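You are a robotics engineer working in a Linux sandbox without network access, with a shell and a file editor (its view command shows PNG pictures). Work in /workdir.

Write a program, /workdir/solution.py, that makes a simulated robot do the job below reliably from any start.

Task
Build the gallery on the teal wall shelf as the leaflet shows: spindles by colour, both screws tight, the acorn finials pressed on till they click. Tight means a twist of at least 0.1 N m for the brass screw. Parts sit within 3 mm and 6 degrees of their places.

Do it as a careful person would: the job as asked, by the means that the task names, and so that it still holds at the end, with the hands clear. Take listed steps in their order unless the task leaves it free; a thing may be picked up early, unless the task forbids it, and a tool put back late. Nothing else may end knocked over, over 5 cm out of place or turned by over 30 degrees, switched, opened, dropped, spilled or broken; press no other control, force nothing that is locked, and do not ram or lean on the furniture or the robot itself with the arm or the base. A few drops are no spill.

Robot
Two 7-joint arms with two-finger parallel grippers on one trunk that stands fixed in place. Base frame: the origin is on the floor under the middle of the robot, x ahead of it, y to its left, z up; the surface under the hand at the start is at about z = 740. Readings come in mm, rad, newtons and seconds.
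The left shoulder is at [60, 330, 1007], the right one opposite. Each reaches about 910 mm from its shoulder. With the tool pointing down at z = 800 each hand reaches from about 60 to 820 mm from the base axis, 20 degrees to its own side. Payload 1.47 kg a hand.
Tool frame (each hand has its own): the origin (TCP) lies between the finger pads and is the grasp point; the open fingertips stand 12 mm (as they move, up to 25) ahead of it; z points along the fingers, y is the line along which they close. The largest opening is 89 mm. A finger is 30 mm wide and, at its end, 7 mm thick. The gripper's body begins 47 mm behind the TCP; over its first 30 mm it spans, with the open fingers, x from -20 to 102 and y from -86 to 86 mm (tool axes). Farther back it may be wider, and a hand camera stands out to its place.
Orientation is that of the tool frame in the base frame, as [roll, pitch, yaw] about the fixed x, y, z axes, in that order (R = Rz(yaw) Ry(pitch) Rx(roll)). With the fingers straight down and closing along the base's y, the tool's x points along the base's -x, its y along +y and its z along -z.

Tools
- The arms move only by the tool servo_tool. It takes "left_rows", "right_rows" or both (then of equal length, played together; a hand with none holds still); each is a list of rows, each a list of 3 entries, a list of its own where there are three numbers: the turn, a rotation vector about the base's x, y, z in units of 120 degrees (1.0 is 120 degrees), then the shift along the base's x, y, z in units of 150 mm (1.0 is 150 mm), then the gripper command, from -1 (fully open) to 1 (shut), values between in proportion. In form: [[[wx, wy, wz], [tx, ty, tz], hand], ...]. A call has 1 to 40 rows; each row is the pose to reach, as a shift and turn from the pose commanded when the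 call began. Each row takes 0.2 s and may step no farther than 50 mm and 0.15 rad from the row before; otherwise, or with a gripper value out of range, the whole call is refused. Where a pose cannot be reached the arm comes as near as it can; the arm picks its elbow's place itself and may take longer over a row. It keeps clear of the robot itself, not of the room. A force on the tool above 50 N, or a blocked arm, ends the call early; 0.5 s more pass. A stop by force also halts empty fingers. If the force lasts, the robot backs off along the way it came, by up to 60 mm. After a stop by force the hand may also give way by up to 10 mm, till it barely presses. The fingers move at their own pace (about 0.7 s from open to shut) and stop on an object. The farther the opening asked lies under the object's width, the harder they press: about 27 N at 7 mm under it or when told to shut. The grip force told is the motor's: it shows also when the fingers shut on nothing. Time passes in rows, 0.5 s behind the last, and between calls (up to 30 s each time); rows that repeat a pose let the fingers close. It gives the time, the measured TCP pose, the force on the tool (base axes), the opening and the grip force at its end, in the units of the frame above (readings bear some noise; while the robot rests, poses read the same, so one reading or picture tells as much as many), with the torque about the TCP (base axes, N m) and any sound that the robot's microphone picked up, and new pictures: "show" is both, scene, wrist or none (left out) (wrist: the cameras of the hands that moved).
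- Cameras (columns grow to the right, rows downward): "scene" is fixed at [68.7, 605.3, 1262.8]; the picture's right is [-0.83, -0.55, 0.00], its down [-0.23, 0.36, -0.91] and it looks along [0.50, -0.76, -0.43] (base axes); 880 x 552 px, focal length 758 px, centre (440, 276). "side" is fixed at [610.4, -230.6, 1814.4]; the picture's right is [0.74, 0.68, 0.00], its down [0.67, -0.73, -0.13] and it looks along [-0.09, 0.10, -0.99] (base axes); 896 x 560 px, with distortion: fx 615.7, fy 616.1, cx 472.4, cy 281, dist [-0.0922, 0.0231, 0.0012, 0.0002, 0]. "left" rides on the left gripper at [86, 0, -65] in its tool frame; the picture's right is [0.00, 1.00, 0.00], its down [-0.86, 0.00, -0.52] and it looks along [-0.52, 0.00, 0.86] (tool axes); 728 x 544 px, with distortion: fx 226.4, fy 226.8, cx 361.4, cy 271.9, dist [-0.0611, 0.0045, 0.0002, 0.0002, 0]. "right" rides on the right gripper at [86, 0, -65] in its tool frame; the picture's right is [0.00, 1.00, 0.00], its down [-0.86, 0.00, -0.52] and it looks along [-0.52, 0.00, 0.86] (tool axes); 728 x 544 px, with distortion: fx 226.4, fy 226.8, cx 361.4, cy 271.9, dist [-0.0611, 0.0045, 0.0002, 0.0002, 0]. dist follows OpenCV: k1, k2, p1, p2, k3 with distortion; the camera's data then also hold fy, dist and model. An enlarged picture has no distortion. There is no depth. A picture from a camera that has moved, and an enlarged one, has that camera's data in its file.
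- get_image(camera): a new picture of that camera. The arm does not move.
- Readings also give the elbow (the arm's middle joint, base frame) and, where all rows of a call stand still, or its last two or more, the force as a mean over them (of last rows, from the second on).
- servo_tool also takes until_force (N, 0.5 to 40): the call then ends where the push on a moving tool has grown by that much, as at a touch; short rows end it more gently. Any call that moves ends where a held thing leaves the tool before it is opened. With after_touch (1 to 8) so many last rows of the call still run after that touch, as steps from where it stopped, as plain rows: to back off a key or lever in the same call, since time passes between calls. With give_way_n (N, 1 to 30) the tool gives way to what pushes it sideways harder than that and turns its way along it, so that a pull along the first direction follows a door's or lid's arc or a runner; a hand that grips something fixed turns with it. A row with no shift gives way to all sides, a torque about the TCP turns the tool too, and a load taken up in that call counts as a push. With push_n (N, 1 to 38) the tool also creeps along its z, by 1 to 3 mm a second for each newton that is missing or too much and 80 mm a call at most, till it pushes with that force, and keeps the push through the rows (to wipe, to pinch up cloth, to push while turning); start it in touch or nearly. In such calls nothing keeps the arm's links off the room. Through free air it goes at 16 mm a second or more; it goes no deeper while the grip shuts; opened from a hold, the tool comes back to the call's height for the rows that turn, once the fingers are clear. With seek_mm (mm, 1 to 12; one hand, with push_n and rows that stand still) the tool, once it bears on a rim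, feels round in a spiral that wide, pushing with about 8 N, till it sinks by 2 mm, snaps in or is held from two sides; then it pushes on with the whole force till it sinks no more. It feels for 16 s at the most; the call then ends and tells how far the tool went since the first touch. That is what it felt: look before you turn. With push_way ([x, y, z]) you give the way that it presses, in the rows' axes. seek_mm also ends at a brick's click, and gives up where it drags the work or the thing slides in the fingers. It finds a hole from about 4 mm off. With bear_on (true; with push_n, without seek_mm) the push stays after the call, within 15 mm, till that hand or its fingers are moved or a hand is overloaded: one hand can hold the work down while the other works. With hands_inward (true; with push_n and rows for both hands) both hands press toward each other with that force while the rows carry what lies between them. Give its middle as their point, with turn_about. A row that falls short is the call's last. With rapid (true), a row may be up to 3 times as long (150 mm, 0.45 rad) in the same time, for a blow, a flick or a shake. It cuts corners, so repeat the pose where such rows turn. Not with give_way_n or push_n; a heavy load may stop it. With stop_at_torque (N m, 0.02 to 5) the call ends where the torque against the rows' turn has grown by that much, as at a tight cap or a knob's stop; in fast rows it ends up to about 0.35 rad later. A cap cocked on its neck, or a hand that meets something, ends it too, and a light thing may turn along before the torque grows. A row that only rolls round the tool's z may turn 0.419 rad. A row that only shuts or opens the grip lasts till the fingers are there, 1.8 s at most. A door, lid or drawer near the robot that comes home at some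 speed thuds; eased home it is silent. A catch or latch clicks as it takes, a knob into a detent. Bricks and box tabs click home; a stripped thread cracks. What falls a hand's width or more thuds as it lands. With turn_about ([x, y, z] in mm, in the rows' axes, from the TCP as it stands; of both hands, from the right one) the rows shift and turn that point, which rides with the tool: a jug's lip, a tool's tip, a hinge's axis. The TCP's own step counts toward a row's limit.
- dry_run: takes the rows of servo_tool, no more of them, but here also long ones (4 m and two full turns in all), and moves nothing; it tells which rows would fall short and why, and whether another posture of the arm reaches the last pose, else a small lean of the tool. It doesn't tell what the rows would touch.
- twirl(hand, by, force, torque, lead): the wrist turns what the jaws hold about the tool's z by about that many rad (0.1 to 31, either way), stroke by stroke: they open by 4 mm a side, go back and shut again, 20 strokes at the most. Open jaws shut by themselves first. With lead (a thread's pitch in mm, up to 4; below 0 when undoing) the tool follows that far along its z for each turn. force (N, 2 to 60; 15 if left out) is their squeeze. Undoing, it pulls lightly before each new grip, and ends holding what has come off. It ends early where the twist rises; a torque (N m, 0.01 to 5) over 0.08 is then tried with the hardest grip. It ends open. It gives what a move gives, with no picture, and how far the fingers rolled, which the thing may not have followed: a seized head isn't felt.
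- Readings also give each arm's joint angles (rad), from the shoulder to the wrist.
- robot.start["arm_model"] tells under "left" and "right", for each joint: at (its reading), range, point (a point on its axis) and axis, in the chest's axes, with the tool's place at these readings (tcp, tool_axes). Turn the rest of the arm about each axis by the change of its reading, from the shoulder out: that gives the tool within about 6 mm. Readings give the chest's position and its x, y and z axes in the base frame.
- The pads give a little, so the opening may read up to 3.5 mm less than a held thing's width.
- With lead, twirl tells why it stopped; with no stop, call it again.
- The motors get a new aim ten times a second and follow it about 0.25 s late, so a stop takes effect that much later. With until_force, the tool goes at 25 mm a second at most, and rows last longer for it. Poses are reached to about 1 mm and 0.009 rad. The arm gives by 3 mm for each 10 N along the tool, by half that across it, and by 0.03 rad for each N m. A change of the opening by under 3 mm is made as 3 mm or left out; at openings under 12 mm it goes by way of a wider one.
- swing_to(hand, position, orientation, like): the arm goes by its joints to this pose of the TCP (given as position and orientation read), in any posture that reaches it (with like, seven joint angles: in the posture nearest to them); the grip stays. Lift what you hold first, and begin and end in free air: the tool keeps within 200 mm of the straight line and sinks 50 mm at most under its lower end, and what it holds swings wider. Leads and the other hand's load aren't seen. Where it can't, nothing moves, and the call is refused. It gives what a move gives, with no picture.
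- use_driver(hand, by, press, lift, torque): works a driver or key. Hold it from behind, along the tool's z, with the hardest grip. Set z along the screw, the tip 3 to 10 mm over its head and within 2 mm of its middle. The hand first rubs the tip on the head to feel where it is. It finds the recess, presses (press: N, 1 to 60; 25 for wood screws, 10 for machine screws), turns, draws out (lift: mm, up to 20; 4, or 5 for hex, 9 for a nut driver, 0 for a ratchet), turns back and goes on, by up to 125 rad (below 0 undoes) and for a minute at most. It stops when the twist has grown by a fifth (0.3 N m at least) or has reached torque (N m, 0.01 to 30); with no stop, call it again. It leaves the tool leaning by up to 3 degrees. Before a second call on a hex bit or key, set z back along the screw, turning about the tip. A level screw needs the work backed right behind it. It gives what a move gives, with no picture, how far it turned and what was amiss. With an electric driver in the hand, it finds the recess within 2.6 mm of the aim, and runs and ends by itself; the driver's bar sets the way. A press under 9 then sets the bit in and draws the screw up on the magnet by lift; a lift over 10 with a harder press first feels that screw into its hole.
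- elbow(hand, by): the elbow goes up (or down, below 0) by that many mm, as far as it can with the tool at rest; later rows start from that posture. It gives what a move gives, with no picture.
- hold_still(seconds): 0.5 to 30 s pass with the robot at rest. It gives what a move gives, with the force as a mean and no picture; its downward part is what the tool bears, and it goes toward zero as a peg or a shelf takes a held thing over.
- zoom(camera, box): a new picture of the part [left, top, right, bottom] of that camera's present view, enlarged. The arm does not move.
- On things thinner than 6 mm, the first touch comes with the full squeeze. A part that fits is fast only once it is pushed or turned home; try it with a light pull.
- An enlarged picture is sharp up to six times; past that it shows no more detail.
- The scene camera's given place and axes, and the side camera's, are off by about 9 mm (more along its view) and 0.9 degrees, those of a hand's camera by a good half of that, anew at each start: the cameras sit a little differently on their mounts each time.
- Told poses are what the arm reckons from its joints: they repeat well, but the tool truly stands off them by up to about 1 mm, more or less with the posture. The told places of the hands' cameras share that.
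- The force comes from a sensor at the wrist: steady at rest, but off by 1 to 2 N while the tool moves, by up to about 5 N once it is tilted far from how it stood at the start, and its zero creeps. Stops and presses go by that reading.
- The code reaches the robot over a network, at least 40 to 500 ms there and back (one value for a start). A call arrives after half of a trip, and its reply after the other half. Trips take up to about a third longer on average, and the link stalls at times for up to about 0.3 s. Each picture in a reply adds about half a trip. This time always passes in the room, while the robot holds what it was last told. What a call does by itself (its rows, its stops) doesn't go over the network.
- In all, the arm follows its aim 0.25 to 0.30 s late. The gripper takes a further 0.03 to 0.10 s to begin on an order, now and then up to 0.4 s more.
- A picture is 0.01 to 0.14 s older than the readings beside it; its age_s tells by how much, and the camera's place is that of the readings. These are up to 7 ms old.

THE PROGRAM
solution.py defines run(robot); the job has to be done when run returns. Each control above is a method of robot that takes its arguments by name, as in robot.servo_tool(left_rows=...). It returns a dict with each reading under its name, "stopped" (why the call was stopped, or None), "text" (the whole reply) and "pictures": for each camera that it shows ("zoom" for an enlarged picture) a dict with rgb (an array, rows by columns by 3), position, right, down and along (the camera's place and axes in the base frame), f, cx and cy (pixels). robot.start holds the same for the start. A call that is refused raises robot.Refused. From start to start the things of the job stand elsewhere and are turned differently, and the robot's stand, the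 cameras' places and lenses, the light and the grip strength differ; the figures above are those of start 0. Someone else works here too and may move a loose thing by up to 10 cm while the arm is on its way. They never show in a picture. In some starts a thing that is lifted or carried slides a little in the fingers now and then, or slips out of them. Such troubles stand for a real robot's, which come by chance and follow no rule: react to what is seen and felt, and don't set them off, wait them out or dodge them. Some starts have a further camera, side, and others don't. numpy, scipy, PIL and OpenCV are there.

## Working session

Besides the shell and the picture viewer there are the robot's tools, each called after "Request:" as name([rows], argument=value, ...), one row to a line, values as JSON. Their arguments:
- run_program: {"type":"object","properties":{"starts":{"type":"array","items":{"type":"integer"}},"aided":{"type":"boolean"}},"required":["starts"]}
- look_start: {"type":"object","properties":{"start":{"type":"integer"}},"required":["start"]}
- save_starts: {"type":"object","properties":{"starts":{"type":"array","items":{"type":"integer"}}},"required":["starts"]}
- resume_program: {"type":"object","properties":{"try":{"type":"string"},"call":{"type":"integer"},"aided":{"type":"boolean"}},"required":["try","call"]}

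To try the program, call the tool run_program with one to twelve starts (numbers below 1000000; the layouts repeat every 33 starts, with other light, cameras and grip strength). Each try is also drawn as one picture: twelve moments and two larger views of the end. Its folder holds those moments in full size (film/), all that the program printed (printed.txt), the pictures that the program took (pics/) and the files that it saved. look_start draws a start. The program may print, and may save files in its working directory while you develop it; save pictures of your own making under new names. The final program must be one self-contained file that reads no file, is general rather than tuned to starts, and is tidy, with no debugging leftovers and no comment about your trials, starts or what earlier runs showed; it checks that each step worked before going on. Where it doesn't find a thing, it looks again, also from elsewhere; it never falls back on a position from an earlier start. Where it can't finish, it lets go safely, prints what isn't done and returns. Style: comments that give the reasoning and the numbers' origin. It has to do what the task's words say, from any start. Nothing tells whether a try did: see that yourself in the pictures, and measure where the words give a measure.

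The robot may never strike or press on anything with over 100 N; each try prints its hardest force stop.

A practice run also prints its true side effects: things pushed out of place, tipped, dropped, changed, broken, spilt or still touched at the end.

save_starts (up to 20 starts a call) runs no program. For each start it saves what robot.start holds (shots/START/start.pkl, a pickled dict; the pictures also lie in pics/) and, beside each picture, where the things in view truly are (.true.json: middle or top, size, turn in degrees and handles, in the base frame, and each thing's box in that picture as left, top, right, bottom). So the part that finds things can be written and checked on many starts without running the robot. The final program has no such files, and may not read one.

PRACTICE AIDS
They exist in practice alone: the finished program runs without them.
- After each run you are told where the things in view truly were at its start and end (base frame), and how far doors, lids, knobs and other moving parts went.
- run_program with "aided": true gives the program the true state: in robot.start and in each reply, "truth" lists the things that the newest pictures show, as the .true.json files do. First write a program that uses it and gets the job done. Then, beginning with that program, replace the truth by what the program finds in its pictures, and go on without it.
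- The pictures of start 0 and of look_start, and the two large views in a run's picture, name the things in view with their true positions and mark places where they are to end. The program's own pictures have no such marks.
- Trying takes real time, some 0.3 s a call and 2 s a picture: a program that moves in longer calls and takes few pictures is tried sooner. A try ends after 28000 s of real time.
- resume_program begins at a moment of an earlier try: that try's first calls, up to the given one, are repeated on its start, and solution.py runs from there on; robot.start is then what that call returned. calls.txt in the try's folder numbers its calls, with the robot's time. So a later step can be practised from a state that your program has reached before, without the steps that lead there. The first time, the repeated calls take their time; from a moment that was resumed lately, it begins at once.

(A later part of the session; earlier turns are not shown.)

```bash
cd /workdir; wc -l src/*.py; cat src/j_run.py; cat src/i_screws.py
```

```text
    97 src/a_head.py
   283 src/b_shapes.py
   295 src/c_vision.py
   426 src/d_arm.py
   133 src/e_calib.py
   294 src/f_world.py
   253 src/g_plan.py
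   411 src/h_job.py
   177 src/i_screws.py
    84 src/j_run.py
  2453 total


# ---------------------------------------------------------------------------------------------
# The job
# ---------------------------------------------------------------------------------------------

PATIENCE = 8  # setbacks in one step before the job is given up


def persist(bench, still_to_do, do):
    """Calls `do` with what is still to do until nothing is. After a setback the world is looked at anew."""
    setbacks = []
    while still_to_do():
        checkpoint(bench)
        try:
            do(still_to_do(), setbacks)
        except Trouble as trouble:
            log('TROUBLE', trouble)
            print(f"Setback: {trouble}")
            setbacks.append(bench.focus)
            if len(setbacks) >= PATIENCE:
                raise
            for arm in bench.arms:
                arm.aim = arm.told_pose


def fetch(bench, seats, setbacks):
    """Brings one part to one of these seats, or a step nearer to it."""
    world, kinds = bench.world, list(dict.fromkeys(seat.kind for seat in seats))
    if not any(world.loose(kind) for kind in kinds):
        bench.search(kinds[0], 1, bench.focus, 220 + 40 * (len(setbacks) % 3))
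    with bench.holding([thing for kind in kinds for thing in world.loose(kind)], seats, setbacks) as errand:
        if errand.seat.entry:
            bench.insert(errand)
        else:
            bench.set_aside(errand)


def use_driver(bench, seats, setbacks):
    if not bench.world.loose(DRIVERS):
        bench.search(DRIVERS, 1, bench.focus, 300)
    tips = [Seat(DRIVERS, frame(origin=seat.rim + UP), HEAD) for seat in seats]
    with bench.holding(bench.world.loose(DRIVERS), tips[:1]) as errand:
        for seat in seats:
            tighten(bench, errand, seat)


def press_home(bench, seat):
    """Presses on the tip of a finial that slid in the fingers before it clicked."""
    tip = apply(seat.pose, FINIAL.high * UP)
    arm, solids = bench.arm_for(tip), bench.world.solids()
    pose, q = over_screw(arm, tip)
    arm.set_grip(35)
    arm.travel(*arm.raised(pose, q, pose[2, 3] + 20), solids)
    shift = bench.measure_seat(arm.look_at(seat.rim, 45), seat, seat.thing.solids.grown(0.5))[:3, 3] - seat.pose[:3, 3]
    clicks = arm.clicks
    arm.set_grip(0)
    arm.move(shifted(pose, shift + 10 * UP))
    arm.line(shifted(pose, shift - 3 * UP), 2, until_force=4)
    log('tip touched', arm.pose[:3, 3] - pose[:3, 3] - shift)
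    arm.press(30)
    log('pressed', arm.pose[:3, 3] - pose[:3, 3] - shift, arm.value('wrist_force'), arm.reply.get('heard'))
    seat.fast = arm.clicks > clicks
    arm.rise(20)
    arm.set_grip(35)
    bench.is_seated(seat, arm.look_at(seat.rim + 10 * UP, 45))
    if not seat.fast:
        raise Trouble("a finial does not click")


def is_down(seat):
    return seat.pose[2, 3] < seat.rim[2] - SHANK + 0.5


def build(bench):
    for step in bench.steps:
        persist(bench, lambda: [seat for seat in step if seat.thing is None], functools.partial(fetch, bench))
        if step[0].kind is SCREWS:
            persist(bench, lambda: [seat for seat in step if not is_down(seat)], lambda seats, _: run_down(bench, seats[0]))
            with contextlib.suppress(Trouble):  # finger-tight is about the twist asked for, so the job goes on
                persist(bench, lambda: [seat for seat in step if not seat.fast], functools.partial(use_driver, bench))
        if step[0].kind is FINIALS:
            persist(bench, lambda: [seat for seat in step if not seat.fast], lambda seats, _: press_home(bench, seats[0]))
    checkpoint(bench)


# ---------------------------------------------------------------------------------------------
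# The screws: run down by the fingers, tightened with the screwdriver
# ---------------------------------------------------------------------------------------------
# On the 11 mm head the fingers slip at 0.1 to 0.13 N m, too near the twist asked for. The driver
# cannot be gripped from behind as it lies, nor reached so over the far screws. It is held across
# its handle instead and swung like a spanner, for the last part of a turn.

HEAD = SCREW_LENGTH - SHANK
FINGER_TWIST = 0.07  # N m; a screw that runs free takes under 0.04
DRIVER_TWIST = 0.15  # N m; the 0.1 that is asked for, and 0.05 for the noise of two readings
HOVER = 40.0  # with the driver's tip this far over a head, the camera sees the two apart
BLADES = 12 * DEG  # the driver rests on one of its handle's flats, with the blades at this angle to the vertical
PLAY = 3 * DEG  # from being in line with the slots, the blades turn this far before they bear


def over_screw(arm, head):
    """The fingers pointing down at the head, tilted only as far as reach demands, the last joint mid-range."""
    for tilt in np.arange(0, 8.1, 0.5) * DEG:
        axes = tool_axes(azimuth(head - arm.shoulder), tilt)
        q, _ = arm.posture(frame(axes, head - (finger_tip(19) + 8) * axes[:, 2]))
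        if q is not None and q[3] > STRETCHED + 0.15:
            q = np.r_[q[:6], 0]
            return arm.forward(q)[0] @ frame(origin=8 * UP), q
    raise Trouble("a screw is out of reach")


def run_down(bench, seat):
    """Twirls a screw down with the fingertips until they slip on its head."""
    arm, solids = bench.arm_for(seat.rim), bench.world.solids()
    pose, q = over_screw(arm, seat.rim)
    arm.set_grip(23)
    arm.go_over(shifted(pose, 20 * UP), q, solids, insist=True)
    # The head has to be on the tool's axis, and the pads begin 1.3 mm above the fingertips, which must
    # therefore skim the rail. A picture gives the one, a touch the other.
    view = arm.look_at(seat.rim, 35)
    pose = shifted(pose, bench.measure_seat(view, Seat(FINIALS, frame(origin=seat.rim), HEAD))[:3, 3] - seat.rim)
    arm.move(shifted(pose, 5 * UP))
    if not arm.line(shifted(pose, -5 * UP), 2, until_force=2.5) or arm.pose[2, 3] > pose[2, 3] + 3:
        raise Trouble("the fingertips did not find the rail")
    log('touch', arm.pose[:3, 3] - pose[:3, 3], yt(pose))
    pose[2, 3] = arm.pose[2, 3]

    def roll(to, start_height, end_height):
        angles = np.linspace(azimuth((inverse(pose) @ arm.aimed)[:, 0]), to, 14)
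        heights = np.linspace(start_height, end_height, 14)
        arm.servo([shifted(pose @ frame(rz(angle)), height * UP) for angle, height in zip(angles, heights)])

    def twist():
        return arm.call("hold_still", seconds=1.0)[f"{arm.name}_ft_torque"][2]

    # Six turns of the 1 mm thread make nine strokes of 4 rad, in each of which the head sinks by 0.64 mm.
    # The first turns can bind and feel like the end, so the twist counts only from the seventh stroke on.
    for stroke in range(15):
        roll(-2.0, 0.9, 0.9)
        arm.set_grip(0)
        if abs(arm.opening - HOLDS[SCREW][0].width) < 2:
            roll(2.0, 0.9, 0.3)
        gripping = twist()
        arm.set_grip(23)
        felt = gripping - twist()
        log('stroke', stroke, '%.3f' % felt, yaws_of(arm, seat))
        if stroke >= 6 and felt > FINGER_TWIST:
            break
    arm.rise(25)
    down = Seat(SCREWS, shifted(seat.pose, (seat.entry - SHANK) * UP), SHANK)
    down.thing, seat.thing.seat = seat.thing, down
    is_down = bench.is_seated(down, arm.look_at(seat.rim, 35)) or bench.is_seated(down, bench.front_view(down))
    seat.thing.seat = seat
    if is_down:
        seat.pose, seat.entry = down.pose, down.entry
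    seat.thing.pose = seat.pose
    if not is_down:
        raise Trouble("a screw does not run down")


def find_cross(view, seat, others):
    """The middle of the top of a screw's head, and the azimuth of its cross."""
    guesses = [shifted(seat.pose, way) for way in np.vstack([np.zeros(3), circle(1.5, 6), circle(3, 10)])]
    poses = [fit(SCREW, guess, [view], (1, 1, 0.1, 0.005, 0.005, 0.01), 1.2, others=others, pivot=seat.rim) for guess in guesses]
    share, pose = max(((agreement(SCREW, pose, [view], others, 0.25)[0], pose) for pose in poses), key=lambda f: f[0])
    log('head', share, pose[:3, 3] - seat.pose[:3, 3])
    if share < 0.6:
        raise Trouble("a screw's head is not down on the rail")
    top = apply(pose, SCREW_LENGTH * UP)
    # The four slots notch the head's flat top out to a radius of 3.5 mm; the driver may hide one of them.
    slots, face = (np.mean([sample(view.lab, view.project(top + circle(r, 96))[None])[0] for r in radii], 0)
                   for radii in ((3.1, 3.35), (4.0, 4.2)))
    quarters = np.sort(np.linalg.norm(slots - face, axis=1).reshape(4, -1), 0)[:3].mean(0)
    return top, np.angle(quarters @ np.exp(2j * np.pi * np.arange(24) / 24)) / 4


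def measure_driver(view, held, blades, head):
    """The upright driver's pose in the tool frame. It pivots between the pads, so its tip is looked for."""
    pose, found = view.tool @ held, []
    mistakable = drum(5.5, (-5, 5)).moved(frame(origin=view.onto(view.project(head[None]), pose[2, 3])[0]))
    plan = Plan([view], pose[:3, 3], 32, 0.2, skip=mistakable)
    for pivot in np.arange(-10, 10.1, 2):
        score, tip = plan.slide(DRIVER_TIP, pose @ frame(rz(blades), pivot * EX), 2.2, pieces=100)
        tip = fit(DRIVER_TIP, tip, [view], (0.4, 0.4, 0.01, 1e-3, 1e-3, 1e-3), 0.8)
        found.append((score * agreement(DRIVER_TIP, tip, [view], tolerance=0.2)[0] - 0.002 * abs(pivot), tip[:3, 3]))
    tip = max(found, key=lambda option: option[0])[1]
    log('driver', '%.2f' % max(f[0] for f in found), apply(inverse(view.tool), tip), np.array([f[0] for f in found]))
    grip = apply(pose, np.mean(HOLDS[DRIVER][0].zone) * UP)
    return inverse(view.tool) @ frame(turn(np.cross(pose[:3, 2], unit(grip - tip))) @ pose[:3, :3], tip)


def plan_swing(arm, held, top, flanks, solids):
    """The easiest swing that takes the blades through one of the azimuths `flanks`.

    Gives the driver's azimuth at its start, its size, and the arm's posture to start from.
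    """
    best = np.inf, None
    for (before, beyond, price), flank in itertools.product(((18, 22, 0), (12, 18, 1), (8, 14, 2.5), (25, 12, 3)), flanks):
        start, size = flank + before * DEG, (before + beyond) * DEG
        poses = [frame(rz(angle), top) @ inverse(held) for angle in np.linspace(start, start - size, 5)]
        postures, tried = arm.postures(poses[0]), []
        costs = price + arm.strain(postures) + 0.1 * np.linalg.norm(postures - arm.joints, axis=1)
        for cost, q in sorted(zip(costs, postures), key=lambda option: option[0]):
            if cost < best[0] and all(np.abs(q - other).max() > 0.3 for other in tried):
                tried.append(q)
                path = [q]
                for a, b in zip(poses, poses[1:]):
                    path.append(None if path[-1] is None else arm.follow(a, b, path[-1]))
                if all(q is not None and q[3] > STRETCHED + 0.2 and arm.link_room(q, solids) > 0 for q in path):
                    cost += np.ptp(arm.strain(path)) + 0.5 * np.linalg.norm(np.diff(path, axis=0), axis=1).sum()
                    best = min(best, (cost, (start, size, q)), key=lambda option: option[0])
    if best[1] is None:
        raise Trouble("the arm has no room to swing the screwdriver")
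    log('swing', '%.1f %.0f %.0f' % (best[0], best[1][0] / DEG, best[1][1] / DEG), best[1][2])
    return best[1]


def tighten(bench, errand, seat):
    """Turns a finger-tight screw on with the driver, which the errand's hand holds, until it feels the twist."""
    arm, solids = errand.arm, bench.world.solids()
    rail = next(thing for thing in bench.world.things if thing.kind is RAILS)

    def with_tip_at(point, angle):
        return frame(rz(angle), point) @ inverse(errand.held)

    def look_from_start(top, flanks, blades):
        angle, size, q = plan_swing(arm, errand.held, top, flanks, solids)
        arm.go_over(with_tip_at(top + HOVER * UP, angle), q, solids, insist=True)
        view = arm.look(np.vstack([apply(arm.pose @ errand.held, [(0, 0, 0), (0, 0, 118)]), top + circle(25, 8)]))
        top, cross = find_cross(view, seat, rail.solids + DRIVER.solids.moved(view.tool @ errand.held))
        errand.held = measure_driver(view, errand.held, blades, top)
        log('CROSS', cross / DEG, yaws_of(arm, seat))
        return angle, size, top, cross

    def swing(by, **options):
        """Swings about the tip and gives the twist at rest; in motion the reading is up to 0.1 N m off."""
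        start, count = arm.aimed, int(abs(by) / 0.05) + 1
        tip = (start @ errand.held)[:3, 3]
        arm.servo([turned(start, by * share * UP, tip) for share in np.arange(1, count + 1) / count], **options)
        log('swung', arm.reply['stopped'], (arm.pose @ errand.held)[:3, 3] - top)
        arm.call("hold_still", seconds=1.5)
        log('twist', arm.value('ft_torque'), arm.value('wrist_force'))
        return arm.value("ft_torque")[2]

    _, _, top, cross = look_from_start(seat.rim + HEAD * UP, np.arange(12) * 30 * DEG, BLADES)
    for blades in BLADES + np.array([0, 0, 30, -30, 15, -15, 45]) * DEG:  # the handle may have rolled to another flat
        angle, size, top, cross = look_from_start(top, cross - blades - PLAY + np.arange(4) * np.pi / 2, blades)
        arm.move(with_tip_at(top + 4 * UP, angle), 6)
        arm.line(with_tip_at(top - 12 * UP, angle), 2, until_force=4)
        log('tip at', (arm.pose @ errand.held)[:3, 3] - top)
        arm.line(shifted(arm.aimed, -4 * UP))  # the arm's give makes this 6 N, which keeps the tip in the recess
        # A tip that still bore on the slots would lift the gallery, whose posts stand loose in the shelf.
        # Five degrees back it is free in its play, which also gives the sensor's zero.
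        twist = swing(-size, stop_at_torque=0.5) - swing(5 * DEG)
        arm.rise(15, 3)
        log('TWIST', twist, yaws_of(arm, seat))
        if twist > DRIVER_TWIST:
            seat.fast = True
            return arm.rise(HOVER - 15)
    raise Trouble("the screwdriver does not get a screw tight")
```

```bash
cd /workdir; cat src/h_job.py
```

```text
# ---------------------------------------------------------------------------------------------
# Looking, taking and putting
# ---------------------------------------------------------------------------------------------

ALONG_X = np.array([-20, 0, 20, 160, 180, 200]) * DEG  # hand yaws that lay the picture's long side along the board
# The pushes in N that end a descent. The arm's lag adds some 10 N, and the fingers hold 20 N by friction.
PUSH = {POST: 10, FERRULE: 6, SPINDLE: 10, RAIL: 10, SCREW: 8, FINIAL: 5}
FINIAL_PRESS = 18  # N; a finial clicks at 13 to 15
SEATED = 1.5  # a part that stops short by more than this stands on the rim; the lowest rim is 3 mm high


def tool_for(seat_pose, shape, held, tool):
    """The pose nearest to `tool` that has the held part at the seat."""
    part = tool @ held
    axis = np.cross(part[:3, 2], seat_pose[:3, 2])
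    part = turned(part, unit(axis) * angle_between(part[:3, 2], seat_pose[:3, 2]), part[:3, 3])
    if shape.profile is None:
        period = 2 * np.pi / len(HOLDS[shape][0].faces)
        twist = azimuth((inverse(part) @ seat_pose)[:, 0])
        part = part @ frame(rz((twist + period / 2) % period - period / 2))
    return frame(part[:3, :3], seat_pose[:3, 3]) @ inverse(held)


def furthest_move(shape, a, b):
    """How far the part's outline lies apart at two poses; a turned part may spin."""
    points = shape.points * ((1, 1, 1) if shape.profile is None else (0, 0, 1))
    return float(np.linalg.norm(apply(a, points) - apply(b, points), axis=1).max())


def measure_held(errand, view, others=Solids()):
    """Measures how the part lies in the fingers, where its weight or a push may have slid or swung it.

    One picture cannot tell a shift along the line of sight, so once the part has been seen in the
    hand, any change is put down to a slide up or down.
    """
    tool, held = view.tool, errand.held
    down, first_down = (unit(-pose[2, :3] * (1, 0, 1)) for pose in (tool, errand.pick))
    ways = [down] + [first_down] * (not errand.measured and angle_between(down, first_down) > 0.3)
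    spread = (0.25, 0.3, 1.5, 0.01, 0.03, 0.01) if errand.measured else (0.7, 0.4, 0.7, 0.01, 0.03, 0.01)
    axes = tool[:3, :3] @ np.stack([np.cross(EY, down), EY, down], 1)
    grip = apply(held, np.mean(errand.hold.zone) * UP)
    for slides, swings, enough in ((range(-4, 11, 2), [0], 0.82), (range(-8, 27, 2), [0, -8, 8, -16, 16], 0.72)):
        guesses = [(0.06 * bool(slide or swing), tool @ shifted(turned(held, swing * DEG * EY, grip), slide * way))
                   for way, slide, swing in itertools.product(ways, slides, swings)]
        share, pose = best_fit(errand.thing.shape, guesses, view, spread, others, axes=axes)
        log('held', '%.2f' % share, apply(inverse(tool) @ pose, errand.thing.shape.middle) - apply(held, errand.thing.shape.middle), turn_between(held, inverse(tool) @ pose) / DEG)
        if share > enough:
            errand.held, errand.measured = inverse(tool) @ pose, True
            errand.arm.load = apply(errand.held, errand.thing.shape.points)
            return
    raise Trouble(f"the {errand.thing.kind.name} is not seen in the fingers")


def feel_in(arm, goal, force, spots):
    """Lowers the tool to the goal; where its load lands on the rim, it tries again at the next of the spots.

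    The fits are closer than the arm's repeatability of some 0.4 mm. Spot 0 is the goal itself, and
    the others wind outward from it like a sunflower's seeds. Gives how far short it ended.
    """
    for k in spots:
        aside = shifted(goal, 0.35 * np.sqrt(k) * rz(2.4 * k) @ EX)
        if k:
            arm.line(shifted(aside, (arm.pose[2, 3] - goal[2, 3] + 1.5) * UP))
        arm.line(shifted(aside, -(2 + 0.4 * force) * UP), 2, until_force=force)
        short = arm.pose[2, 3] - goal[2, 3]
        log('peck', k, arm.pose[:3, 3] - goal[:3, 3], arm.value('wrist_force'))
        if short < SEATED:
            break
    return short


class Bench:
    """The two arms and what they know of the place."""

    def __init__(self, robot):
        self.left, self.right = self.arms = [Arm(robot, "left"), Arm(robot, "right")]
        self.world, self.steps = None, []
        self.focus = np.array([560, -80, 770.0])  # the place last worked at
        self.shelf_in_doubt = False
        self.homes = {}  # where the things that are not built in were first taken from

    # ----- looking

    def survey(self, arm, solids):
        """Four pictures from above that cover this arm's half of the board and the table around it."""
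        views = []
        for x, y in ((-110, 70), (90, 70), (90, 340), (-110, 340)):
            centre = apply(self.world.shelf, (x, arm.side * y, -SHELF_HEIGHT))
            arm.look_from_above(centre, 340, solids, yaws=ALONG_X)
            views.append(arm.look_at(centre, 175))
        arm.park(solids)
        return views

    def get_ready(self, setbacks):
        """Finds the shelf, calibrates both hands on it and takes stock. Each new try starts from another place."""
        ground, middle = unknown_ground(), np.array([520, -80, 770.0]) + 90 * bool(setbacks) * rz(2.4 * len(setbacks)) @ EX
        self.left.park(ground)
        self.right.look_from_above(middle, 370, ground, yaws=ALONG_X)
        shelf = find_shelf(self.right.look_at(middle + 40 * EX, 420))
        self.world = world = World(calibrate(self.right, shelf))
        views = self.survey(self.right, ground)
        self.left.mount.offset = self.left.mount.offset + world.shelf[:3, 3] - calibrate(self.left, world.shelf)[:3, 3]
        views += self.survey(self.left, ground)
        world.find_board(views)
        world.find_long(RAILS, views, world.shelf[:3, 3], 400)
        world.find_long(DRIVERS, views, world.shelf[:3, 3], 400)
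        world.find_long(LEAFLETS, views, apply(world.shelf, (330, 0, 0)), 200)
        for thing in world.find_small(views):  # each gets a close look before it is gripped
            if thing.merit > LIKELY / 2 and world.lacks(thing.kind) and world.has_room_for(thing):
                world.things.append(thing)
        self.steps = leaflet_steps(world.shelf)

    def make_way_for(self, arm):
        (self.left if arm is self.right else self.right).park(self.world.solids())

    def arm_for(self, point):
        arm = min(self.arms, key=lambda arm: np.linalg.norm(arm.shoulder - point))
        self.make_way_for(arm)
        return arm

    def look_about(self, place, height, effort=6):
        """Takes in what lies about that place."""
        arm = self.arm_for(place)
        arm.look_from_above(place, height, self.world.solids())
        view = arm.look_at(place, 0.55 * height)
        self.world.observe(view, arm.look_at, effort)
        return view

    def search(self, kind, height):
        """Looks the table over patch by patch, the nearest first, until one more of that kind is known."""
        world, views, known = self.world, [], len(self.world.loose(kind))
        patches = [apply(world.shelf, (x, y, -SHELF_HEIGHT)) for x in (-160, 0, 170) for y in range(-450, 451, 180)]
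        for patch in [self.focus] + sorted(patches, key=lambda patch: np.linalg.norm(patch - self.focus)):
            with contextlib.suppress(Trouble):
                views.append(self.look_about(np.r_[patch[:2], world.board_top], height, 12 * (kind in SMALL_KINDS)))
                if kind in LONG_KINDS:
                    world.find_long(kind, views, world.shelf[:3, 3], 400)
            log('search', kind.name, patch, len(world.loose(kind)))
            if len(world.loose(kind)) > known:
                return

    def inspect(self, errand):
        """Looks at the errand's part from above, where it may have been moved; gives it and the camera's place."""
        arm, world, kind, place = errand.arm, self.world, errand.thing.kind, errand.thing.middle
        arm.look_from_above(place, 210, world.solids(), near=errand.q_pick)
        view = arm.look_at(place, NUDGE + 0.7 * kind.shape.radius * (kind in LONG_KINDS))
        world.observe(view, arm.look_at, 4)
        if kind in LONG_KINDS:
            world.find_long(kind, [view], place, NUDGE)
        thing = min(world.loose(kind), key=lambda other: np.linalg.norm(other.middle - place), default=None)
        if thing is not None and np.linalg.norm(thing.middle - place) < 30:
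            thing.set_aside = errand.thing.set_aside
            if kind in SMALL_KINDS:
                world.things.remove(thing)
                thing = world.second_look(thing, arm.look_at(thing.middle, kind.shape.radius + 10), [kind])
                world.things += [thing] if thing else []
            if thing is not None:
                log('inspect', thing.kind.name, thing.middle, thing.pose[:3, 2], np.array(thing.debug), 'moved', thing.middle - place)
                return thing, view.eye
        raise Trouble(f"the {kind.name} is not where it was")

    def follow_shelf(self):
        """Measures the shelf anew. It stands loose on its mat, and takes along what is built on it."""
        world, middle = self.world, apply(self.world.shelf, SHELF.middle * (1, 1, 0))
        arm = self.arm_for(middle)
        arm.look_from_above(middle, 270, world.solids())
        view = arm.look_at(middle, 230)
        guesses = [turned(world.shelf, twist * UP, middle) for twist in np.arange(-15, 15.1, 1) * DEG]
        _, pose = Plan([view], middle, 330, 1.5).search(SHELF, guesses, NUDGE, pieces=200)[0]
        built = [thing for thing in world.things if thing.seat is not None]
        others = sum((thing.solids for thing in built), Solids()).moved(pose @ inverse(world.shelf))
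        for reach in (4, 2):
            pose = fit(SHELF, pose, [view], (5, 5, 0.01, 1e-4, 1e-4, 0.03), reach, others=others)
        log('shelf', agreement(SHELF, pose, [view], others, 0.6), pose[:3, 3] - world.shelf[:3, 3], turn_between(world.shelf, pose) / DEG)
        if agreement(SHELF, pose, [view], others, 0.6)[0] < 0.6:
            raise Trouble("the shelf is not seen")
        if furthest_move(SHELF, world.shelf, pose) > 2.5:  # less may be the arm's own error
            for holder in built + sum(self.steps, []):
                holder.pose = pose @ inverse(world.shelf) @ holder.pose
            world.shelf = pose

    def measure_seat(self, view, seat, hiding=Solids()):
        """The seat's pose as this picture shows it, from the shelf and from what the part will touch there."""
        built = [(t.shape, t.pose) for t in self.world.things if t.seat not in (None, seat)]
        points = apply(seat.pose, seat.kind.shape.points)
        built.append((SHELF, self.world.shelf))
        touched = [shape.solids.moved(pose).distance(points).min() < 2 for shape, pose in built]
        others = sum((shape.solids.moved(pose) for (shape, pose), it in zip(built, touched) if not it), hiding)
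        group, spread = Group(list(itertools.compress(built, touched))), (1.5, 1.5, 0.3, 0.002, 0.002, 0.004)
        guesses = [(0, np.eye(4))] + [(0.15, frame(origin=way)) for way in circle(4.5, 6)]
        _, error = best_fit(group, guesses, view, spread, others, reach=3.5, pivot=seat.rim)
        error = fit(group, error, [view], spread, 1.5, others=others, pivot=seat.rim)
        share, length = agreement(group, error, [view], others)
        log('seat', np.array([share, length]), apply(error, seat.rim) - seat.rim, turn_between(np.eye(4), error) * 1e3)
        self.shelf_in_doubt |= share < 0.45 or np.linalg.norm(apply(error, seat.rim) - seat.rim) > 4
        if share < 0.45 or length < 25:
            raise Trouble(f"the place of a {seat.kind.name} is not seen")
        return error @ seat.pose

    def is_seated(self, seat, view):
        """Whether the picture shows the seat's part in its place; if not, the part's pose is what it does show."""
        shape, others = seat.kind.shape, self.world.solids(seat.thing).near(seat.rim, 200)
        try:
            seen = self.measure_seat(view, seat, shape.solids.grown(0.5).moved(seat.pose))
        except Trouble:
            return False
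        guesses = [(0.05 * way.any(), shifted(seen, way)) for way in (0 * UP, *circle(2, 4), 2 * UP, 4 * UP, 7 * UP)]
        share, pose = best_fit(shape, guesses, view, (0.7, 0.7, 1, 0.03, 0.03, 0.03), others.moved(seen @ inverse(seat.pose)))
        shift = apply(pose, shape.middle) - apply(seen, shape.middle)
        log('SEATED?', seat.kind.name, '%.2f' % share, shift, turn_between(seen, pose) / DEG)
        # The task allows 3 mm and 6 degrees; a part that is higher by nearly that much is caught on the rim.
        seated = share > 0.7 and shift[2] < 1.8 and np.linalg.norm(shift) < 3 and angle_between(pose[:3, 2], UP) < 5 * DEG
        seat.thing.pose = seat.pose if seated else seat.pose @ inverse(seen) @ pose
        return seated

    def front_view(self, seat, bearing=0.0):
        """A close-up of a seat from in front of the gallery and a little above, where nothing hides it."""
        arm, solids = self.arm_for(seat.rim), self.world.solids()
        for distance in (170, 220):
            eye = seat.rim + distance * self.world.shelf[:3, :3] @ rz(bearing) @ unit(np.array([-1, 0, 0.8]))
            pose, q = arm.lookout(eye, seat.rim, solids)
            if pose is not None:
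                arm.travel(pose, q, solids)
                return arm.look(np.vstack([seat.thing.core, seat.rim + circle(35, 8)]))
        raise Trouble(f"no camera gets a sight of the {seat.kind.name}")

    def confirm(self, seat, arm):
        """Checks that a part is in its seat, from a second side if need be. If it is not, it is loose again."""
        thing = seat.thing
        if not (self.is_seated(seat, arm.look(np.vstack([thing.core, seat.rim + circle(35, 8)])))
                or self.is_seated(seat, self.front_view(seat))):
            seat.thing, thing.seat, thing.askew, self.focus = None, None, True, seat.rim
            self.look_about(seat.rim, 220)
            raise Trouble(f"the {seat.kind.name} is not in its seat")

    # ----- taking a part

    def choose(self, seats, setbacks):
        """The handiest errand for one of the seats. What lies where there have been setbacks comes last."""
        def cheapest():
            errands = [plan(self.arms, thing, [seat for seat in seats if seat.kind is kind], world)
                       for kind in kinds for thing in world.loose(kind)]
            return min(filter(None, errands), default=None, key=lambda errand: errand.cost - 3 * errand.thing.set_aside
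                       + 4 * sum(np.linalg.norm(errand.thing.middle - place) < 15 for place in setbacks))

        world, kinds = self.world, list(dict.fromkeys(seat.kind for seat in seats))
        errand = cheapest()
        if errand is None:  # what is known may not lie quite as thought, and there may be more
            for thing in sum(map(world.loose, kinds), []):
                self.look_about(thing.middle, 200)
            for kind in list(filter(world.lacks, kinds))[:1]:
                self.search(kind, (300 if kind in LONG_KINDS else 220) + 40 * (len(setbacks) % 3))
            errand = cheapest()
        if errand is None:
            raise Trouble(f"no {kinds[0].name} is found that can be gripped")
        return errand

    def approach(self, arm, thing, seats, last_eye):
        """Brings the open fingers over the part and measures it from there; gives the errand to go by."""
        world, shape = self.world, thing.shape
        sight = (last_eye - thing.middle) / (last_eye - thing.middle)[2]
        for _ in range(3):
            errand = plan([arm], thing, seats, world)
            if errand is None:
                raise Trouble(f"no grip on the {thing.kind.name} has room")
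            log('plan', arm.name, type(errand.hold).__name__, '%.1f' % errand.cost, errand.pick[:3, 3], yt(errand.pick), errand.opening, '->', errand.seat.pose[:3, 3], yt(errand.place))
            above = shifted(errand.pick, (thing.top + 15 - fingertip_height(errand.pick, errand.opening)) * UP)
            arm.set_grip(errand.opening)
            arm.go_over(above, errand.q_pick, world.solids())
            view, before = arm.look_at(thing.middle, shape.radius + 10), thing.pose
            # From above it is hard to tell whether a thing at the board's edge is on the board or beside it.
            lifts = BOARD_THICKNESS * np.array([0, -0.5, 0.5, -1, 1])
            guesses = [(0.01 * abs(lift), shifted(before, lift * sight)) for lift in lifts]
            share, pose = best_fit(shape, guesses, view, (2, 2, 0.4, 0.04, 0.04, 0.1),
                                   world.solids(thing).near(thing.middle, 150), tolerance=0.45, reach=2.5)
            log('approach', apply(pose, shape.middle), pose[:3, 2], share, furthest_move(shape, before, pose))
            if share < 0.5:
                raise Trouble(f"the {thing.kind.name} is not under the fingers")
            thing.pose = pose
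            if furthest_move(shape, before, pose) < 2:
                break
        errand.pick = shifted(errand.pick, (thing.middle - apply(before, shape.middle)) * (1, 1, 0))
        return errand

    def pick(self, errand):
        """Shuts the fingers on the part and notes how it lies in them."""
        arm, thing, above = errand.arm, errand.thing, errand.arm.aimed
        if arm.line(errand.pick, 8, until_force=4):
            if arm.pose[2, 3] - errand.pick[2, 3] > 2.5:
                arm.move(above)
                raise Trouble(f"the fingers met something at the {thing.kind.name}")
            arm.rise(0.7)
        arm.set_grip(0)
        if abs(arm.opening - errand.hold.width) > 3:
            arm.set_grip(errand.opening)
            arm.move(above)
            raise Trouble(f"the fingers did not get the {thing.kind.name}")
        held = inverse(arm.pose) @ thing.pose
        if (errand.place @ held)[:3, 2] @ errand.seat.pose[:3, 2] < 0 and thing.shape is FERRULE:  # either end up
            held = held @ frame(ry(np.pi), FERRULE_HEIGHT * UP)
        log('picked', held[:3, 3], held[:3, 2], arm.value('wrist_force'))
        errand.pick, errand.held = arm.pose, errand.hold.squared(thing.shape, held)
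        arm.load, thing.pose, thing.askew = apply(errand.held, thing.shape.points), arm.pose @ errand.held, False
        if thing.kind is DRIVERS:
            self.homes.setdefault(DRIVERS, thing.pose)
        self.world.things.remove(thing)

    @contextlib.contextmanager
    def holding(self, seats, setbacks):
        """Takes up a part for one of the seats; if it is still in the hand afterwards, it goes back."""
        errand = self.choose(seats, setbacks)
        self.focus = errand.thing.middle
        self.make_way_for(errand.arm)
        thing, eye = self.inspect(errand)
        errand = self.approach(errand.arm, thing, [seat for seat in seats if seat.kind is thing.kind], eye)
        self.pick(errand)
        try:
            errand.arm.rise(40, 10)
            yield errand
        finally:
            if errand.held is not None:
                self.put_back(errand)

    # ----- putting it down

    def let_go(self, errand, pose):
        arm, thing = errand.arm, errand.thing
        arm.load, errand.held, thing.pose = np.zeros((0, 3)), None, pose
        self.world.things.append(thing)
        arm.set_grip(errand.hold.width + 2 * SLACK)
        arm.rise(max(thing.top + 15 - fingertip_height(arm.pose, arm.opening), 15))

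    def put_back(self, errand):
        """Takes the part back to where it came from or, if it has slipped out, looks where it fell."""
        arm, thing = errand.arm, errand.thing
        with contextlib.suppress(Trouble):
            arm.rise(30)
        for home in (self.homes.get(thing.kind, thing.pose), thing.pose, None):
            with contextlib.suppress(Trouble):
                if len(arm.load):
                    goal = shifted(arm.aimed, (self.world.table - apply(arm.aimed, arm.load)[:, 2].min()) * UP)
                    if home is not None:  # with no way back, it is set down right here
                        goal = tool_for(home, thing.shape, errand.held, errand.pick)
                        arm.go_over(shifted(goal, 40 * UP), errand.q_pick, self.world.solids())
                    feel_in(arm, goal, 3, range(8 if thing.shape is SPINDLE else 1))  # the rack has holes too
                    return self.let_go(errand, arm.pose @ errand.held)
        if errand.held is not None:
            self.focus, arm.load = np.r_[arm.pose[:2, 3], self.world.board_top], np.zeros((0, 3))
            arm.set_grip(FULL_OPENING / 2)
            self.look_about(self.focus, 260)

    def set_aside(self, errand):
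        arm = errand.arm
        arm.go_over(shifted(errand.place, 25 * UP), errand.q_place, self.world.solids())
        arm.line(shifted(errand.place, -1 * UP), 5, until_force=3)
        errand.thing.set_aside = True
        self.let_go(errand, arm.pose @ errand.held)

    def line_up(self, errand, seen):
        """Measures part and seat in one picture, so that the arm's error drops out; gives the seat's pose."""
        arm, seat, shape = errand.arm, errand.seat, errand.thing.shape
        hover = seat.hover - 40 * self.world.shelf[:3, 0] * (shape is RAIL)  # right over its seat, the rail hides it
        for _ in range(3):
            arm.move(shifted(tool_for(seen, shape, errand.held, arm.aimed), hover), 10)
            view = arm.look(np.vstack([apply(arm.pose @ errand.held, shape.points), seat.rim + circle(45, 8)]))
            measure_held(errand, view)
            part = view.tool @ errand.held
            seen = self.measure_seat(view, seat, shape.solids.grown(0.5).moved(part))
            if furthest_move(shape, part, shifted(tool_for(seen, shape, errand.held, arm.aimed) @ errand.held, hover)) < 4.5:
                break
        return seen

    def insert(self, errand):
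        arm, seat, shape, seen = errand.arm, errand.seat, errand.thing.shape, errand.seat.pose
        in_front = 40 * self.world.shelf[:3, 0] * (shape is RAIL)
        above = shifted(tool_for(seen, shape, errand.held, errand.place), seat.hover - in_front)
        arm.go_over(above, errand.q_place, self.world.solids())
        clicks, spots = arm.clicks, itertools.count(1)
        for attempt in range(6):
            seen = self.line_up(errand, seen)
            goal = tool_for(seen, shape, errand.held, arm.aimed)
            if shape is RAIL:
                arm.move(shifted(goal, seat.hover), 10)
            arm.move(shifted(goal, (seat.entry + 2) * UP), 6)
            if shape is FINIAL:  # its socket is a millimetre wider all round than the screw's head
                arm.line(shifted(goal, -3 * UP), 2, until_force=PUSH[shape])
                if arm.clicks == clicks:
                    arm.press(FINIAL_PRESS)
                if arm.clicks > clicks:
                    break
            elif shape is SCREW:  # each landing swings it a little between the pads, so it is looked at again
                feel_in(arm, goal, PUSH[shape], [max(attempt - 1, 0)])
            else:
                feel_in(arm, goal, PUSH[shape], [0, *itertools.islice(spots, 3)])
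            # A part that stands on the rim may have slid up in the fingers while the tool went all the way.
            allowed = SEATED + 1.0 * (shape is FINIAL)
            if arm.pose[2, 3] - goal[2, 3] < allowed:
                view = arm.look(np.vstack([apply(arm.pose @ errand.held, shape.points), seat.rim + circle(25, 8)]))
                with contextlib.suppress(Trouble):
                    measure_held(errand, view, self.world.solids().near(seat.rim, 150).moved(seen @ inverse(seat.pose)))
                if (arm.pose @ errand.held)[2, 3] - seen[2, 3] < allowed:
                    break
            arm.line(shifted(arm.aimed, (seen[2, 3] + seat.hover[2] - (arm.pose @ errand.held)[2, 3]) * UP), 10)
        else:
            raise Trouble(f"the {seat.kind.name} does not go in")
        log('INSERTED', seat.kind.name, (arm.pose @ errand.held)[:3, 3] - seen[:3, 3], arm.value('wrist_force'), arm.clicks - clicks)
        seat.thing, errand.thing.seat, seat.fast = errand.thing, seat, shape is FINIAL and arm.clicks > clicks
        self.let_go(errand, seat.pose)
        self.confirm(seat, arm)
```

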